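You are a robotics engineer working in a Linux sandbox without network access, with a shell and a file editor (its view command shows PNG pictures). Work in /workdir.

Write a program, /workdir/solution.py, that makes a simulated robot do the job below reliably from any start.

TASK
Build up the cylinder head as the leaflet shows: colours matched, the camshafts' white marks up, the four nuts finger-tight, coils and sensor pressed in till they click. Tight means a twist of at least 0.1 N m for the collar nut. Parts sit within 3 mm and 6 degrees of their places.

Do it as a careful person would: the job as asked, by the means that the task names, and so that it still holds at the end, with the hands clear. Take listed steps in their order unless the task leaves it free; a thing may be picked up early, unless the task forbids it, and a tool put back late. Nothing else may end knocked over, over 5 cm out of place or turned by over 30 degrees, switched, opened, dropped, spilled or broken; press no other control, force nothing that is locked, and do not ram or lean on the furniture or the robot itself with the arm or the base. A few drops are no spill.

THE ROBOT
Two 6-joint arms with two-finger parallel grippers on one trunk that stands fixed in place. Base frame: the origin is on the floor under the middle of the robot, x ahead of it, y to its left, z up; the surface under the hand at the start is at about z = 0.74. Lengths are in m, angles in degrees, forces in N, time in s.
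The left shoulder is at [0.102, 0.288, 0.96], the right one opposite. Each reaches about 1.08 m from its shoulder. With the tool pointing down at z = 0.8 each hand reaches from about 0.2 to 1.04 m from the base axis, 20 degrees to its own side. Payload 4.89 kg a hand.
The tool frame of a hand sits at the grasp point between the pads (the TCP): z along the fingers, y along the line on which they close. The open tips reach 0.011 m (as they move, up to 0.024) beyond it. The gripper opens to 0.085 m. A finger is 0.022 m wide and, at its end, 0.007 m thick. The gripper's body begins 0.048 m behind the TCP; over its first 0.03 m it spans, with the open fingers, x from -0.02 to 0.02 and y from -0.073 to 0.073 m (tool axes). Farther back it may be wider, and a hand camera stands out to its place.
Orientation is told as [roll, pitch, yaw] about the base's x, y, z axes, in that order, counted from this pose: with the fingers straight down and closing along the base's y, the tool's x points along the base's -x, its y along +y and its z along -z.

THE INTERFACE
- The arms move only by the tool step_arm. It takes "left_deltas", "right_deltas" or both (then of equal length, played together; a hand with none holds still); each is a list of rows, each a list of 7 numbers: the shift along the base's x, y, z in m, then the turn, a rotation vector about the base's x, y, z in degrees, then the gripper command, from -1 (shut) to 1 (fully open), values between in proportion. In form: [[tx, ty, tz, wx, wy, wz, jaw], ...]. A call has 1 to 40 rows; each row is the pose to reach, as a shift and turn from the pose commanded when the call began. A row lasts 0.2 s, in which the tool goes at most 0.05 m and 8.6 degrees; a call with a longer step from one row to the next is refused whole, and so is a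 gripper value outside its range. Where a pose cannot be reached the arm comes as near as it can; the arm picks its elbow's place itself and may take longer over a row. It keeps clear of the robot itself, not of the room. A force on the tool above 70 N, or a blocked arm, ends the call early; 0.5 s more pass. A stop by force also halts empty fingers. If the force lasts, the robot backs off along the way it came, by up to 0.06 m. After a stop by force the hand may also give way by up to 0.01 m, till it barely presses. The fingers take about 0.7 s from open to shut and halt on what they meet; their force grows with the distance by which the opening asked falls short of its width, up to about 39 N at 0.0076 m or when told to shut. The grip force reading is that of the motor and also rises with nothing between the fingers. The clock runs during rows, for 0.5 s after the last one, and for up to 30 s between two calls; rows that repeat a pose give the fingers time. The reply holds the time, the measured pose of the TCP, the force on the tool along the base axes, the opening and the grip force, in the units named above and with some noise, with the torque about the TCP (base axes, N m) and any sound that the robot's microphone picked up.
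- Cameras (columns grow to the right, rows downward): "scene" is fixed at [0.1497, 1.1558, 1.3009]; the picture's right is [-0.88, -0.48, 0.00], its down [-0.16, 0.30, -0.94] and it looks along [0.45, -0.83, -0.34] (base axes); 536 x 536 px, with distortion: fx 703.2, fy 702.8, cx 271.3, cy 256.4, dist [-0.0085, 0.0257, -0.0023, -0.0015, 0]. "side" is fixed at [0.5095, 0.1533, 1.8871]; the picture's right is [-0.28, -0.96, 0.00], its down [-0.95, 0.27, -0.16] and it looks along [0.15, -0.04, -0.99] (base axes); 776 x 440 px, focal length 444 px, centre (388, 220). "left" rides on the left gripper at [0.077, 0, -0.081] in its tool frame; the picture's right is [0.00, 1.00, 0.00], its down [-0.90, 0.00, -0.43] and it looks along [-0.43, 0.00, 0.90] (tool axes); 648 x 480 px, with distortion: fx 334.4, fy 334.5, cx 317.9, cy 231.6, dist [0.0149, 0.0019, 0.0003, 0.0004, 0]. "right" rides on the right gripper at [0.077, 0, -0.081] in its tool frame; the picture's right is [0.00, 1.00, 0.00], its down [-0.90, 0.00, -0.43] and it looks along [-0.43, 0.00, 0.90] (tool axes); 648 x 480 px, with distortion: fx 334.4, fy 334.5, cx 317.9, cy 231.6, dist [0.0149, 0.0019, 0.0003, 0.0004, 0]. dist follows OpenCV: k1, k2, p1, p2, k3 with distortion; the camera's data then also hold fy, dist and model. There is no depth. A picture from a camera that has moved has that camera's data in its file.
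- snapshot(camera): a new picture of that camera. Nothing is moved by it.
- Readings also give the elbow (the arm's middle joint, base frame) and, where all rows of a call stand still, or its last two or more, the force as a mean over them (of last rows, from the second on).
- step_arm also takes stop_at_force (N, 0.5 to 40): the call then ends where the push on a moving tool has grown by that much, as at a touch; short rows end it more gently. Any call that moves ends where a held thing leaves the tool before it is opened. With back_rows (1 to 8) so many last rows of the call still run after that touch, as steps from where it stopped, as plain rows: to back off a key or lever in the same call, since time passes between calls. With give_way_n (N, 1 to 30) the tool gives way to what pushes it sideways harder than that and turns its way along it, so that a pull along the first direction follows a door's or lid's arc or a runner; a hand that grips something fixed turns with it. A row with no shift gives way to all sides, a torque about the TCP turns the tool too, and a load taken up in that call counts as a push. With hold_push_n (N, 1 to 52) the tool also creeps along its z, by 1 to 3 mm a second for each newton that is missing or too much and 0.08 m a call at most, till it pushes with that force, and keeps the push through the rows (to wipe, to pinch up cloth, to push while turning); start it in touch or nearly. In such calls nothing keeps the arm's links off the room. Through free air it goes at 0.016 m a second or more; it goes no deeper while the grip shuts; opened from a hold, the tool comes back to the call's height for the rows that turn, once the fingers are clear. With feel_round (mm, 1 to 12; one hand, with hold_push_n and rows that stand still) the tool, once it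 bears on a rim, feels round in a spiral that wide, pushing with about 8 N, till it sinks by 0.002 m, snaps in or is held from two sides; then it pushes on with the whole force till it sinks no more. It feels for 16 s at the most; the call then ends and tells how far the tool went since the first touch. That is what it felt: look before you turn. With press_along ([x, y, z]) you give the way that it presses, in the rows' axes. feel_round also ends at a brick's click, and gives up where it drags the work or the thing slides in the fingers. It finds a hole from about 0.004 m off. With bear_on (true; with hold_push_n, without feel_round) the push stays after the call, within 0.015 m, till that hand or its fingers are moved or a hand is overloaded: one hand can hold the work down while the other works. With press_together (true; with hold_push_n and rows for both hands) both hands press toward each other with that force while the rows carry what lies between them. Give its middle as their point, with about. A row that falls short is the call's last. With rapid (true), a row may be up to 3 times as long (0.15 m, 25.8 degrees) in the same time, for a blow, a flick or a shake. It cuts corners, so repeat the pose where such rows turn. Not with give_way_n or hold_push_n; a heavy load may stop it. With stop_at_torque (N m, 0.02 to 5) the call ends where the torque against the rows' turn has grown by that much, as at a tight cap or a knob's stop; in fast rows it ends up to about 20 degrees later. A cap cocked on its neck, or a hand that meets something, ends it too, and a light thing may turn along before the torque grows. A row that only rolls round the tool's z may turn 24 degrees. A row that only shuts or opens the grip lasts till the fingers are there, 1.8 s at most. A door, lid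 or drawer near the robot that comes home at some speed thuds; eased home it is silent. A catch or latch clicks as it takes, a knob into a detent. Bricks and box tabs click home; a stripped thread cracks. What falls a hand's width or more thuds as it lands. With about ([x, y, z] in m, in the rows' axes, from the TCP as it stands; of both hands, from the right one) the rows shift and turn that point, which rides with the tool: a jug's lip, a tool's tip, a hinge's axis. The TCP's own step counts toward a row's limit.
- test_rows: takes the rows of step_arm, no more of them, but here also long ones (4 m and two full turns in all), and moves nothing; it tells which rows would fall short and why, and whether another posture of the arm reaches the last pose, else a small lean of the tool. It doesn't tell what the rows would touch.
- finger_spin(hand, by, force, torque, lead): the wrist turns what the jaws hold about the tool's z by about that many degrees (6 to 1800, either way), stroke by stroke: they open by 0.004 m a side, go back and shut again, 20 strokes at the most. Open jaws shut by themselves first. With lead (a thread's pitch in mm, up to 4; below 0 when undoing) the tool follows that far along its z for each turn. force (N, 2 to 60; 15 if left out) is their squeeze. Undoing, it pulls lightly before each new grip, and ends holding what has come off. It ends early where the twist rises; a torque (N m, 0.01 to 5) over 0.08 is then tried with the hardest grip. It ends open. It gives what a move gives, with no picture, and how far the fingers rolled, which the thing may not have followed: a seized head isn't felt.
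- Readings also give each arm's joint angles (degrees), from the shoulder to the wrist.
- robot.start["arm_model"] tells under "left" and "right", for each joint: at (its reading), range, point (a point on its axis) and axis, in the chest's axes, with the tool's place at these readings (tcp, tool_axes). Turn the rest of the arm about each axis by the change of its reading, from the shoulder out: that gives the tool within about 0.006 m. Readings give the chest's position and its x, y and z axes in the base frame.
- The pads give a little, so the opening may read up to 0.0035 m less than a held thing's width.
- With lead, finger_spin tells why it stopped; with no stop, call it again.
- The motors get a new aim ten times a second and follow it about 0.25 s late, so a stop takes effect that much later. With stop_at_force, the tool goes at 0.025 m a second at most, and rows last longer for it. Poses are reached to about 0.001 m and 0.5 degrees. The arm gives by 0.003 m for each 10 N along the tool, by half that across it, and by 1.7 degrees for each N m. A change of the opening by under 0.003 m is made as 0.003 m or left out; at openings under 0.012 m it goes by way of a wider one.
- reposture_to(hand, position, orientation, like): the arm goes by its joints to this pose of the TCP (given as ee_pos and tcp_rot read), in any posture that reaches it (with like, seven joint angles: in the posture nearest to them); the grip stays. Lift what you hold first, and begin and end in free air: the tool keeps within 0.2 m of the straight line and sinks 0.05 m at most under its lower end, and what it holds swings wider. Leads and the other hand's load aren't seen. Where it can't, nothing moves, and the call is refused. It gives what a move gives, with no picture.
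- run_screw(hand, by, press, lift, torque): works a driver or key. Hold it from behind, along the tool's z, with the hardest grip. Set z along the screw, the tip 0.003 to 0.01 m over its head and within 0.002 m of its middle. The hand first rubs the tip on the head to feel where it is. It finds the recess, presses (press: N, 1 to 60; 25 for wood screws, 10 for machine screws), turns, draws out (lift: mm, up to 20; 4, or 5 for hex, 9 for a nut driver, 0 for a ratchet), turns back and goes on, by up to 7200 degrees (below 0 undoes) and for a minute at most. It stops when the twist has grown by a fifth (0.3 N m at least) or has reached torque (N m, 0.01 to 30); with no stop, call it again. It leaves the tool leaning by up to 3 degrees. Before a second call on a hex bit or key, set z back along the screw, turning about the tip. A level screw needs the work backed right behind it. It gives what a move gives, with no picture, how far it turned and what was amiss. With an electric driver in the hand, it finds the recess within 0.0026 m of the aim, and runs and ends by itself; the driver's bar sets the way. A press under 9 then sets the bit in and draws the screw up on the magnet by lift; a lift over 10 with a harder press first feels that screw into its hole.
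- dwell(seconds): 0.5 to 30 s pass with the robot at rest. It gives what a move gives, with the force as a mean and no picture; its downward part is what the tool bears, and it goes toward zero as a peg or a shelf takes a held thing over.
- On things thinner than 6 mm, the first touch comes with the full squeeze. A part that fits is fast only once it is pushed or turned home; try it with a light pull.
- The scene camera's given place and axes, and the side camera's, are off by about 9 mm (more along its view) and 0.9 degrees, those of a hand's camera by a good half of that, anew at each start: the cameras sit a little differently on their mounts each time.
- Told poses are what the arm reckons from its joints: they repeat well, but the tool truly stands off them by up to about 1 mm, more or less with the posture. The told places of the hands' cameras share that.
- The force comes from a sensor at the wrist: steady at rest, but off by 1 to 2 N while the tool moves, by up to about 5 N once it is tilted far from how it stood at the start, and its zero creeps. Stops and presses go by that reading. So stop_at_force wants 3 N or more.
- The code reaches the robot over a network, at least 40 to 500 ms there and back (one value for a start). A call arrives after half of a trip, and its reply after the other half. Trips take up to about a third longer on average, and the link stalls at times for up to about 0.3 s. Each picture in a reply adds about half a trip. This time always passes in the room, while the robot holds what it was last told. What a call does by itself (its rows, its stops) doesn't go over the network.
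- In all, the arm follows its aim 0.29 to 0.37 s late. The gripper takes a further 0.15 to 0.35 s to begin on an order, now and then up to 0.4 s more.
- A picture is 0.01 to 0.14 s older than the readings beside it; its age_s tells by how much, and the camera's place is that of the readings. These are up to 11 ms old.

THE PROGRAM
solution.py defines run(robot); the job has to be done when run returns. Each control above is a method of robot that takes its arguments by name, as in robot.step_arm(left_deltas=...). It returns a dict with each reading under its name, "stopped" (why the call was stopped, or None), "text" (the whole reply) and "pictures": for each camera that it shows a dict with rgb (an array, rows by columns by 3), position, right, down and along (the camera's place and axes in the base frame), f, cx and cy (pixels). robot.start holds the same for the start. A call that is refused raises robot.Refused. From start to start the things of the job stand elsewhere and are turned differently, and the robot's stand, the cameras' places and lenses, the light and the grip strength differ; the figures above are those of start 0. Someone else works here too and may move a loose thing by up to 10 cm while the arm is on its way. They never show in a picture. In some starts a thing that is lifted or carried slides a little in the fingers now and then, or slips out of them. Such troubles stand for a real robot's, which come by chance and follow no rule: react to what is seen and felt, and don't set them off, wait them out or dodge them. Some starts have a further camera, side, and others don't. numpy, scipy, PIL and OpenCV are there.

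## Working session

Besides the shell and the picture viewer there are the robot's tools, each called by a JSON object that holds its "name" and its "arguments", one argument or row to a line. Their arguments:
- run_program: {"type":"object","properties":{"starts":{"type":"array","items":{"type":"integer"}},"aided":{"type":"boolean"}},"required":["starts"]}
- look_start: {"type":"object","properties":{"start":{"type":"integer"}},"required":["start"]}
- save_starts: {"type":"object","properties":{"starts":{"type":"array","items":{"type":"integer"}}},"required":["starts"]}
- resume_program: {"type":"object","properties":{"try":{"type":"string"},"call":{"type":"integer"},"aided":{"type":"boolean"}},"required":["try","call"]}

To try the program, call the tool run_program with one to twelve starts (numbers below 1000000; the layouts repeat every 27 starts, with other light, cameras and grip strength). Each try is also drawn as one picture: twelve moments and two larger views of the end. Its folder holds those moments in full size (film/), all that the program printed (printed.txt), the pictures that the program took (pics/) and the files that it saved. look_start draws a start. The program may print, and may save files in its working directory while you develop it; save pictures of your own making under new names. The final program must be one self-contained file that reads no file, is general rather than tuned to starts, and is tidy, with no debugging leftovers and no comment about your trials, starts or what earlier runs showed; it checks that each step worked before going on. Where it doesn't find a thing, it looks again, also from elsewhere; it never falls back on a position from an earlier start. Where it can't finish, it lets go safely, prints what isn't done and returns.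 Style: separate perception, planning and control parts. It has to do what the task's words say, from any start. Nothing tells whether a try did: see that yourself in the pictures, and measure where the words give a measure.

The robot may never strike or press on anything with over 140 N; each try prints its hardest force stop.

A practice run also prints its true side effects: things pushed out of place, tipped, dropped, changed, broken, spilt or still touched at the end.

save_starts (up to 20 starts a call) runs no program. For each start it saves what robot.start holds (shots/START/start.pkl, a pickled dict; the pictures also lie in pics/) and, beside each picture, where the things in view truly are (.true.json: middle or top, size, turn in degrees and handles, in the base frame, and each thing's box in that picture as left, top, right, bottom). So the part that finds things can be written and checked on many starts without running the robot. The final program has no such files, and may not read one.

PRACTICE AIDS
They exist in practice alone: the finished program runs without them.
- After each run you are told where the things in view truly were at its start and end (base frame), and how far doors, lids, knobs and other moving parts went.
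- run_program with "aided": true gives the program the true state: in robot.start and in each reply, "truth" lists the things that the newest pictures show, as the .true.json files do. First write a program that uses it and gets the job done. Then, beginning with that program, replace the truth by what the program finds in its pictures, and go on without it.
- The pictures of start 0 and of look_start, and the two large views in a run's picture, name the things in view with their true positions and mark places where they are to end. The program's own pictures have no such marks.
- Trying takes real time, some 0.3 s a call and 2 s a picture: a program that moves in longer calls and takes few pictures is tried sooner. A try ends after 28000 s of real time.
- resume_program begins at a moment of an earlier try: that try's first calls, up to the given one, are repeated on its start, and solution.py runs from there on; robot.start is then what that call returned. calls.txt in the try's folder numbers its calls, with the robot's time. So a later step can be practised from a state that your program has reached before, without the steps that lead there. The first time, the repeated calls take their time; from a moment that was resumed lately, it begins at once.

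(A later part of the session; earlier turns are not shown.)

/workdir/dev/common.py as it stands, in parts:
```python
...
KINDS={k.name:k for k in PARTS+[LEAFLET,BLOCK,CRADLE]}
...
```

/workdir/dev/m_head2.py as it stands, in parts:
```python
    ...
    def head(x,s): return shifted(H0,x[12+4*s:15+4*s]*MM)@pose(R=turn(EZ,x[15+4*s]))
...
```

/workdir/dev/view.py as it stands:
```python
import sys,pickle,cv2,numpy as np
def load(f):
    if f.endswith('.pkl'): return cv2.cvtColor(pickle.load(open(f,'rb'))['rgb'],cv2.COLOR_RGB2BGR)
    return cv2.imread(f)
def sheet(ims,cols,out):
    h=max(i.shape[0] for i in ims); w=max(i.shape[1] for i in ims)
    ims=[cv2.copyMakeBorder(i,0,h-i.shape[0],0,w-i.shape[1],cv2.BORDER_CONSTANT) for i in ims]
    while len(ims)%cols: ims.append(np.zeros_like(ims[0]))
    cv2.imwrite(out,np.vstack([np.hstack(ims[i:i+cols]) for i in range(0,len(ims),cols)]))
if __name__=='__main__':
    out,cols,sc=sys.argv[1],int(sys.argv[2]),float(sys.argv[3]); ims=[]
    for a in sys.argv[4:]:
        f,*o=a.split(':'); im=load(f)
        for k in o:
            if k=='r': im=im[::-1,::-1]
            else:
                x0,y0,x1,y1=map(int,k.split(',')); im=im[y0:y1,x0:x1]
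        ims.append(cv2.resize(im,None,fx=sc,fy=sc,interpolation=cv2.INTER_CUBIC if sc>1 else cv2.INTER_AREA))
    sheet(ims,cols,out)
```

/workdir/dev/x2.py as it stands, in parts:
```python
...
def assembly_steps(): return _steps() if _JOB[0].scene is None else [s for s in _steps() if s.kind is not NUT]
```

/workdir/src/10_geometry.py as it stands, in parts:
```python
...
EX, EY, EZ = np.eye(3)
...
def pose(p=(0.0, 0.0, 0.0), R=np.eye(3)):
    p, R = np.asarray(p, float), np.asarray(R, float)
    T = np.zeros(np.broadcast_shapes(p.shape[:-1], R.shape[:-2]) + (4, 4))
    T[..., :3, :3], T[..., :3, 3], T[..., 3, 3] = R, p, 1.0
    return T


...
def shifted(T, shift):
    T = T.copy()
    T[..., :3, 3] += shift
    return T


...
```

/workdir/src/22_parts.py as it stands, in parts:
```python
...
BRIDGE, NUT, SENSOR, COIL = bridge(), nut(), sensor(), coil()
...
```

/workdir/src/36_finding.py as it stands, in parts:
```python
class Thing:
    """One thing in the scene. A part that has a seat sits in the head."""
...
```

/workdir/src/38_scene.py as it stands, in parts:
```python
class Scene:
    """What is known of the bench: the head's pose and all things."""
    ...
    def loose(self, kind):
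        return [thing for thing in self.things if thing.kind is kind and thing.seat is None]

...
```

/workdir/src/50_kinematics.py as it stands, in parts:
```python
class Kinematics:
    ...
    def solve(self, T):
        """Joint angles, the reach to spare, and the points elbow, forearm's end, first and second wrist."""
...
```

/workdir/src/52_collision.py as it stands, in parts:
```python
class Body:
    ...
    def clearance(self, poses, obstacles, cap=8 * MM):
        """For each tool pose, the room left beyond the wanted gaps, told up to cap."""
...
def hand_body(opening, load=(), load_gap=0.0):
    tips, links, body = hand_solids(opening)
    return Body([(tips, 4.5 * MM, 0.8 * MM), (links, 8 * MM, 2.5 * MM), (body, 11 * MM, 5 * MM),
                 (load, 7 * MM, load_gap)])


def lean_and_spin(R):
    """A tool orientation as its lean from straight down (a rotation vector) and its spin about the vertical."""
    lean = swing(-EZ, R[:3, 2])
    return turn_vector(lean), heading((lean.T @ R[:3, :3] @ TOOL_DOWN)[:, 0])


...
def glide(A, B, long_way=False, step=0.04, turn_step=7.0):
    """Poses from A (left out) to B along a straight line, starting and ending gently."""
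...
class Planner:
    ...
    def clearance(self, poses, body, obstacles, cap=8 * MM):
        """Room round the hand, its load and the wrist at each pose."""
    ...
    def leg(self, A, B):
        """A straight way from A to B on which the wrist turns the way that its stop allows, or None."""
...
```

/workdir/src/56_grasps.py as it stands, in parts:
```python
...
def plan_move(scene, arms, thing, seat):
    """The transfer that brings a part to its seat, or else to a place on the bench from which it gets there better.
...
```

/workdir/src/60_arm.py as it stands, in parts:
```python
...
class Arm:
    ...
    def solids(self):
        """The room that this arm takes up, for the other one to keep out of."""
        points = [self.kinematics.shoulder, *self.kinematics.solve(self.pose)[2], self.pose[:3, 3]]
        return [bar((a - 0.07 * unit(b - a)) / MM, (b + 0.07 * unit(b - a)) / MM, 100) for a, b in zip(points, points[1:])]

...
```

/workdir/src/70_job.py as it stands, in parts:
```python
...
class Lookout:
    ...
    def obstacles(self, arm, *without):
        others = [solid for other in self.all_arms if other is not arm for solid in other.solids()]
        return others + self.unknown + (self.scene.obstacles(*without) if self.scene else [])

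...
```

```bash
cd /workdir && cat dev/common.py dev/t_plan.py dev/t_find.py
```

```text
import pickle,glob,sys,os,time,json
exec(''.join(open(f).read() for f in sorted(glob.glob('/workdir/src/*.py'))))
log=lambda *a:None
np.set_printoptions(precision=2,suppress=True,linewidth=200)
def sheet(ims,cols,out):
    h=max(i.shape[0] for i in ims); w=max(i.shape[1] for i in ims)
    ims=[cv2.copyMakeBorder(np.ascontiguousarray(i),0,h-i.shape[0],0,w-i.shape[1],cv2.BORDER_CONSTANT) for i in ims]
    while len(ims)%cols: ims.append(np.zeros_like(ims[0]))
    cv2.imwrite(out,np.vstack([np.hstack(ims[i:i+cols]) for i in range(0,len(ims),cols)])[...,::-1])
def ortho(view,T,xr,yr,res=0.25,grid=10,gain=1.0):
    xs=np.arange(xr[0],xr[1]+1e-6,res); ys=np.arange(yr[1],yr[0]-1e-6,-res)
    P=np.stack(list(np.meshgrid(xs,ys))+[np.zeros((len(ys),len(xs)))],-1)*MM
    px=view.project(place(T,P)).astype(np.float32)
    im=np.clip(cv2.remap(view.raw,px,None,cv2.INTER_CUBIC)*gain,0,255).astype(np.uint8)
    if grid:
        o=im.copy()
        for x in np.arange(np.ceil(xr[0]/grid)*grid,xr[1],grid):
            u=int(round((x-xr[0])/res)); cv2.line(o,(u,0),(u,im.shape[0]),(255,255,0),1); cv2.putText(im,f'{x:.0f}',(u+2,10),0,0.35,(0,255,255))
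        for y in np.arange(np.ceil(yr[0]/grid)*grid,yr[1],grid):
            v=int(round((yr[1]-y)/res)); cv2.line(o,(0,v),(im.shape[1],v),(255,255,0),1); cv2.putText(im,f'{y:.0f}',(2,v-2),0,0.35,(0,255,255))
        im=cv2.addWeighted(im,0.7,o,0.3,0)
    return im
def overlay(view,items,sc=3,pad=15,crop=True,others=(),gain=1.0):
    im=cv2.resize(np.clip(view.raw*gain,0,255).astype(np.uint8),None,fx=sc,fy=sc,interpolation=cv2.INTER_CUBIC); allp=[]
    for model,T in items:
        m=Match(view,model,T,2,others); px=view.project(place(T,m.points)); e=m.errors(T); allp.append(px)
        for p,ee,w in zip(px,e,m.weights):
            cv2.circle(im,tuple(np.round(((p+0.5)*sc-0.5)*16).astype(int)),16,(0,255,0) if abs(ee)<0.8 and w>0.3 else (255,0,255),-1,cv2.LINE_AA,4)
    if crop and len(np.vstack(allp)):
        a=np.vstack(allp); lo=np.maximum(a.min(0)-pad,0).astype(int)*sc; hi=(a.max(0)+pad).astype(int)*sc
        im=im[lo[1]:hi[1],lo[0]:hi[0]]
    return im
def fit_dims(views,builder,dims,pose_of,spread,dspread=3.0,reaches=(5,4,3,2,2),others=(),fixed=()):
    names=[k for k in dims if k not in fixed]; dims=dict(dims); x=np.zeros(len(spread)); n=len(x); tot=np.zeros(len(names))
    for reach in reaches:
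        M=builder(**dims); T=pose_of(x); data=[]
        for v in views:
            eye=place(inverse(T),v.eye); P=outline_points(M.outlines,eye)[0]
            m=Match(v,M,T,reach,others)
            if not len(m.points): continue
            idx=np.array([np.argmin(np.linalg.norm(P-q,axis=1)) for q in m.points]); J=[]
            for k in names:
                for eps in(1e-4,-1e-4):
                    Q=outline_points(builder(**{**dims,k:dims[k]+eps}).outlines,eye)[0]
                    if len(Q)==len(P): break
                J.append((Q-P)[idx]/eps if len(Q)==len(P) else 0*P[idx])
            data.append((m,np.array(J)))
        def res(y):
            T=pose_of(y[:n])
            return np.concatenate([dot(m.view.project(place(T,m.points+np.tensordot(y[n:],J,1)))-m.edges,m.normals) for m,J in data])
        y,sd=robust_solve(res,np.concatenate([m.weights for m,J in data]),np.r_[spread,[dspread]*len(names)],np.r_[x,np.zeros(len(names))],0.45*reach)
        x=y[:n]
        for k,dv in zip(names,y[n:]): dims[k]+=dv
    print({k:round(float(v),2) for k,v in dims.items()},'x',x,'px',np.median(np.abs(res(y))).round(2))
    return dims,pose_of(x)
def load0(pattern,run='runs/004_start0'):
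    c=pickle.load(open('dev/cal1.pkl','rb')); out=[]
    fing=[box((-12,12),(s*42,s*60),(-60,12)) for s in(-1,1)]
    for f in sorted(glob.glob(f'{run}/{pattern}.pkl')):
        p=pickle.load(open(f,'rb')); F=c['frames'].get(f,camera_frame(p)@c['corr'][p['cam']])
        if f in c['frames']: F=c['H']['left']@inverse(c['H'][p['cam']])@F
        out.append(View(p,F,screens=moved(fing,pose(p['p'],p['R'])))); out[-1].pic=p
    return out,shifted(c['H']['left'],[0,0,0.0005])
def sweep(views,T,xr,yr,zs):
    o=[]
    for z in zs:
        ims=[]
        for v in views:
            g=cv2.cvtColor(ortho(v,T@pose([0,0,z*MM]),xr,yr,0.5,0),cv2.COLOR_RGB2GRAY).astype(np.float32)
            g=np.log(g+10); m=np.hypot(cv2.Sobel(g,-1,1,0),cv2.Sobel(g,-1,0,1)); ims.append(np.minimum(m,0.8))
        o.append(np.mean(np.mean(ims,0)**3))
    return zs[int(np.argmax(o))],np.array(o)
def run_views(run,cal=None,idx=None):
    rec=pickle.load(open(f'{run}/rec.pkl','rb')); files=[f for f in sorted(glob.glob(f'{run}/pics/*.png'),key=lambda f:int(os.path.basename(f).split('_')[0])) if '/000_' not in f]; out=[]
    for i,(r,f) in enumerate(zip(rec,files)):
        if idx is not None and i not in idx: continue
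        p=json.load(open(f[:-4]+'.json')); p['rgb']=cv2.imread(f)[...,::-1].copy()
        mount,gains=(cal[r['side']][0],cal[r['side']][2]) if cal and r['side'] in cal else (r['mount'],r['gains'])
        t,l,_=hand_solids(r['opening']); v=View(p,r['tool']@mount,gains,moved(t+l,r['tool'])); v.tool=r['tool']; v.side=r['side']; v.index=i; v.rec=r; out.append(v)
    return out
def truth(n):
    d={}
    for f in glob.glob(f'/workdir/shots/{n}/pics/*.true.json'):
        for t in json.load(open(f))['things']: d[(t['name'],tuple(t['centre']))]=t
    return list(d.values())
def surveys():
    for run in sorted(glob.glob('runs/00[56]_*'),key=lambda r:int(r.split('start')[1])):
        cal=pickle.load(open(f'{run}/cal.pkl','rb')); n=int(run.split('start')[1])
        H=list(cal.values())[-1][1].copy(); H[:3,3]=np.mean([c[1][:3,3] for c in cal.values()],0)
        yield n,run_views(run,cal),H
def draw(view,things,sc=1):
    im=cv2.resize(view.raw,None,fx=sc,fy=sc,interpolation=cv2.INTER_CUBIC)
    for t in things:
        for s in t.solids:
            P=s.corners()
            if ((P-view.eye)@view.frame[:3,2]).min()<0.03: continue
            cv2.polylines(im,[cv2.convexHull(np.int32(np.round(((view.project(P)+0.5)*sc-0.5)*16)))],True,(255,255,0),1,cv2.LINE_AA,4)
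    return im
KINDS={k.name:k for k in PARTS+[LEAFLET,BLOCK,CRADLE]}
class FakeRobot:
    def __init__(s,n): s.start=pickle.load(open(f'/workdir/shots/{n}/start.pkl','rb'))
def world(n):
    H,things,bench=pickle.load(open('dev/worlds.pkl','rb'))[n]; sc=Scene(H); sc.bench=bench; sc.things=[Thing(KINDS[k],T) for k,T in things]
    r=FakeRobot(n); return sc,[Arm(r,s) for s in('left','right')]
exec(open('dev/common.py').read())
for n in map(int,sys.argv[1:]):
    sc,arms=world(n); out=[]; t0=time.time()
    for seat in assembly_steps():
        c=sc.loose(seat.kind)
        if not c: continue
        th=min(c,key=lambda t:np.linalg.norm(t.middle-sc.head[:3,3])); txt=''
        for k in range(3):
            r=plan_move(sc,arms,th,sc.head@seat.pose)
            if not r: txt+='NONE'; sc.things.remove(th); break
            m,final=r; th.pose=m.goal
            txt+=f"{m.arm.side[0]}{m.cost:.1f}({angle_between(m.take[:3,2],-EZ):.0f}>{angle_between((m.goal@m.hold)[:3,2],-EZ):.0f})"
            if final: th.seat=seat; break
            txt+='+'
        out.append(seat.name[0]+seat.name.split()[-1][0]+':'+txt)
    print(n,round(time.time()-t0),' '.join(out),flush=True)
exec(open('dev/common.py').read())
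sel=list(map(int,sys.argv[1:])); W={}
for n,views,H in surveys():
    if sel and n not in sel: continue
    t0=time.time(); views=views[:6]; S=Survey(views,H,[]); found=S.complete()
    tr=truth(n); o={}
    for c in found:
        d=[np.linalg.norm(c.middle[:2]-t['centre'][:2]) for t in tr if c.kind.name.split()[-1] in t['name'] and c.kind.name.split()[0] in t['name']]
        o.setdefault(c.kind,[]).append(f"{c.quality:.2f}"+(f"[{min(d)*1000:.0f}]" if d and min(d)>0.0035 else ''))
    b=place(inverse(H),np.c_[S.bench()[:,0],np.zeros(len(S.bench()))])[:,:2]*1000
    print(n,round(time.time()-t0,1),b.min(0).round(),b.max(0).round(),' | '.join(k.name+' '+' '.join(o.get(k,[]))+(' MISSING' if len(o.get(k,[]))<k.count else '') for k in PARTS+[LEAFLET,BLOCK,CRADLE] if k.count==1 or len(o.get(k,[]))<k.count))
    W[n]=(H,[(t.kind.name,t.pose) for t in found],S.bench())
    sheet([draw(v,found) for v in views],3,f'pics/f{n}.png')
if not sel: pickle.dump(W,open('dev/worlds.pkl','wb'))
```

```bash
cd /workdir && cat >> dev/common.py <<'E'
def state(f):
    st=pickle.load(open(f,'rb')); sc=Scene(st['head']); sc.bench=st['bench']; seats={s.name:s for s in assembly_steps()}
    for k,T,s in st['things']: sc.things.append(Thing(KINDS[k],T)); sc.things[-1].seat=seats.get(s)
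    class R: start=st['start']
    arms=[Arm(R,s) for s in('left','right')]
    for a in arms: a.__dict__.update(st['arms'][a.side])
    return sc,arms
E
python3 - <<'E'
exec(open('dev/common.py').read())
sc,arms=state('runs/011_start0/state_coil2.pkl'); a=arms[0]
th=sc.loose(COIL)[0]; seat=assembly_steps()[-1]
m,f=plan_move(sc,arms,th,sc.head@seat.pose)
rec=pickle.load(open('runs/011_start0/rec.pkl','rb')); A=rec[-1]['tool']
B=shifted(m.take,0.035*EZ)
print(m.arm.side,a.kinematics.solve(np.array([A,B]))[:2], lean_and_spin(A), lean_and_spin(B))
for lw in (False,True): print(a.kinematics.solve(glide(A,B,lw))[0][:,4:].T)
obs=sc.obstacles()+arms[1].solids()
print(a.planner.clearance(np.array([A,B]),hand_body(0.085),obs,0.02), a.planner.clearance(np.array([A,B]),hand_body(0.085),sc.obstacles(),0.02), arms[1].pose[:3,3], B[:3,3])
l=a.planner.leg(A,B); print(l is not None and a.planner.clearance(l,hand_body(0.085),obs,0.02)*1000)
E
```

```text
left (array([[  46.  ,   67.98,   30.16,  111.81,   90.33, -153.96],
       [  54.66,   70.85,   52.23,  166.91,  120.71,   27.99]]), array([0.03, 0.08])) (array([-9.6 , -9.73,  0.  ]), np.float64(160.06938612630108)) (array([-12.54, -50.12,   0.  ]), np.float64(-14.0629591289359))
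[[  90.81   91.78   92.75   93.73   94.72   95.72   96.72   97.72   98.73   99.75  100.77  101.79  102.82  103.85  104.88  105.91  106.95  107.98  109.02  110.05  111.09  112.12  113.15  114.18
   115.2   116.21  117.23  118.23  119.23  120.22  120.71]
 [-156.78 -162.43 -168.1  -173.78 -179.48  174.8   169.07  163.32  157.54  151.75  145.94  140.12  134.27  128.4   122.51  116.59  110.66  104.7    98.72   92.72   86.69   80.63   74.55   68.44
    62.3    56.13   49.94   43.71   37.45   31.15   27.99]]
[[  90.78   91.69   92.6    93.52   94.44   95.37   96.31   97.25   98.2    99.15  100.1   101.06  102.02  102.98  103.95  104.91  105.88  106.85  107.82  108.79  109.76  110.73  111.7   112.67
   113.63  114.59  115.55  116.5   117.45  118.39  119.32  120.25  120.71]
 [-150.98 -145.03 -139.09 -133.16 -127.25 -121.35 -115.47 -109.61 -103.76  -97.93  -92.12  -86.32  -80.54  -74.77  -69.03  -63.3   -57.6   -51.91  -46.24  -40.59  -34.97  -29.36  -23.78  -18.22
   -12.69   -7.18   -1.69    3.77    9.2    14.61   19.98   25.33   27.99]]
[0.02 0.02] [0.02 0.02] [ 0.42 -0.45  1.16] [ 0.6  -0.36  0.8 ]
[20.   20.   20.   20.   19.2  16.03 13.14 10.56  8.32  6.46  5.01  3.98  3.4   3.29  3.64  4.45  5.71  7.41  9.52 12.02 14.87 18.05 20.   20.   20.   20.   20.   20.   20.   20.   20.   20.   20.  ]
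```

```bash
cd /workdir && python3 - <<'E'
import pickle,glob,numpy as np
np.set_printoptions(precision=2,suppress=True,linewidth=200)
for f in sorted(glob.glob('shots/*/start.pkl'),key=lambda f:int(f.split('/')[1])):
    s=pickle.load(open(f,'rb')); print(f.split('/')[1],np.array(s['pictures']['scene']['position']),np.array(s['left_ee_pos']),np.array(s['right_ee_pos']),np.array(s['chest position']), np.array(s['pictures']['side']['position']) if 'side' in s['pictures'] else '')
E
python3 dev/view.py pics/sc.png 7 0.4 $(for i in $(seq 0 26); do echo shots/$i/pics/*scene.png; done)
```

```text
0 [0.15 1.16 1.3 ] [0.55 0.44 1.12] [ 0.53 -0.17  1.12] [-0.   -0.    0.96] [0.51 0.15 1.89]
1 [ 0.27 -1.18  1.35] [0.54 0.28 1.13] [ 0.54 -0.17  1.14] [ 0.   -0.    0.96] [0.54 0.02 1.87]
2 [-0.09 -1.11  1.13] [0.52 0.21 1.12] [ 0.5  -0.25  1.12] [ 0.   -0.    0.96] [ 0.57 -0.07  1.92]
3 [0.83 0.72 1.08] [0.54 0.16 1.13] [ 0.51 -0.4   1.1 ] [0.   0.   0.96] [0.45 0.02 1.81]
4 [ 0.21 -0.76  1.23] [0.61 0.26 1.08] [ 0.52 -0.21  1.04] [0.   0.   0.96] [0.56 0.02 1.81]
5 [ 0.29 -0.91  1.19] [0.52 0.2  1.12] [ 0.67 -0.3   1.06] [0.   0.   0.96] [ 0.15 -0.04  2.16]
6 [ 0.36 -0.89  1.28] [0.6  0.18 1.05] [ 0.65 -0.28  1.09] [ 0.   -0.    0.96] [ 0.3  -0.09  2.18]
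7 [ 0.71 -1.04  1.12] [0.68 0.22 1.03] [ 0.55 -0.24  1.04] [0.   0.   0.96] [ 0.57 -0.24  1.89]
8 [ 0.37 -1.19  1.38] [0.5  0.25 1.09] [ 0.52 -0.21  1.03] [ 0.   -0.    0.96] [ 0.57 -0.08  1.86]
9 [ 0.16 -1.13  1.41] [0.52 0.21 1.04] [ 0.51 -0.23  1.1 ] [0.   0.   0.96] [0.42 0.17 1.87]
10 [0.83 0.38 1.25] [ 0.56 -0.02  1.06] [ 0.3  -0.77  1.09] [ 0.   -0.    0.96] [ 0.45 -0.33  1.89]
11 [ 0.12 -0.75  1.18] [0.53 0.19 1.08] [ 0.58 -0.18  1.07] [0.   0.   0.96] [0.44 0.15 1.89]
12 [ 0.53 -1.24  1.31] [0.58 0.2  1.06] [ 0.58 -0.2   1.04] [ 0.   -0.    0.96] [0.54 0.2  1.81]
13 [ 0.3  -0.81  1.24] [0.53 0.18 1.12] [ 0.62 -0.25  1.03] [ 0.   -0.    0.96] [ 0.99 -0.05  1.8 ]
14 [ 0.56 -0.93  1.15] [0.51 0.33 1.05] [ 0.52 -0.2   1.12] [-0.    0.    0.96] [ 0.41 -0.02  1.9 ]
15 [ 0.45 -0.85  1.08] [0.52 0.2  1.06] [ 0.62 -0.27  1.06] [0.   0.   0.96] [ 0.54 -0.02  1.83]
16 [0.32 0.99 1.2 ] [0.54 0.31 1.11] [ 0.53 -0.18  1.13] [0.   0.   0.96] [0.29 0.06 1.89]
17 [ 0.04 -1.11  1.14] [0.56 0.02 1.07] [ 0.47 -0.51  1.11] [-0.    0.    0.96] [ 0.17 -0.23  1.88]
18 [ 0.51 -1.33  1.44] [0.53 0.18 1.13] [ 0.62 -0.38  1.13] [ 0.   -0.    0.96] [0.49 0.1  1.82]
19 [ 0.12 -0.62  1.22] [0.58 0.25 1.04] [ 0.69 -0.31  1.03] [-0.    0.    0.96] [0.61 0.08 1.83]
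20 [ 0.13 -1.11  1.19] [0.54 0.35 1.06] [ 0.6  -0.18  1.1 ] [ 0.   -0.    0.96] [ 0.61 -0.13  1.85]
21 [ 0.22 -1.21  1.46] [0.56 0.26 1.05] [ 0.53 -0.19  1.14] [0.   0.   0.96] [ 0.57 -0.2   1.88]
22 [ 0.4  -0.87  1.26] [0.54 0.27 1.08] [ 0.54 -0.25  1.13] [ 0.   -0.    0.96] [ 0.56 -0.25  1.87]
23 [ 0.2  -1.07  1.4 ] [0.51 0.23 1.12] [ 0.57 -0.28  1.08] [ 0.   -0.    0.96] [0.59 0.11 1.85]
24 [ 0.19 -0.92  1.16] [0.56 0.04 1.09] [ 0.52 -0.44  1.1 ] [-0.   -0.    0.96] [ 0.78 -0.14  1.87]
25 [ 0.18 -1.22  1.25] [0.6  0.19 1.05] [ 0.52 -0.38  1.06] [-0.    0.    0.96] [ 0.49 -0.33  1.87]
26 [0.41 1.22 1.14] [0.52 0.2  1.03] [ 0.51 -0.22  1.13] [-0.    0.    0.96] [0.7  0.01 1.89]
27 [-0.06 -0.53  1.13] [0.55 0.42 1.1 ] [ 0.53 -0.17  1.13] [0.   0.   0.96] [0.5  0.32 1.84]
28 [ 0.14 -1.1   1.43] [0.58 0.22 1.14] [ 0.52 -0.2   1.1 ] [ 0.   -0.    0.96] [ 0.54 -0.06  1.87]
```

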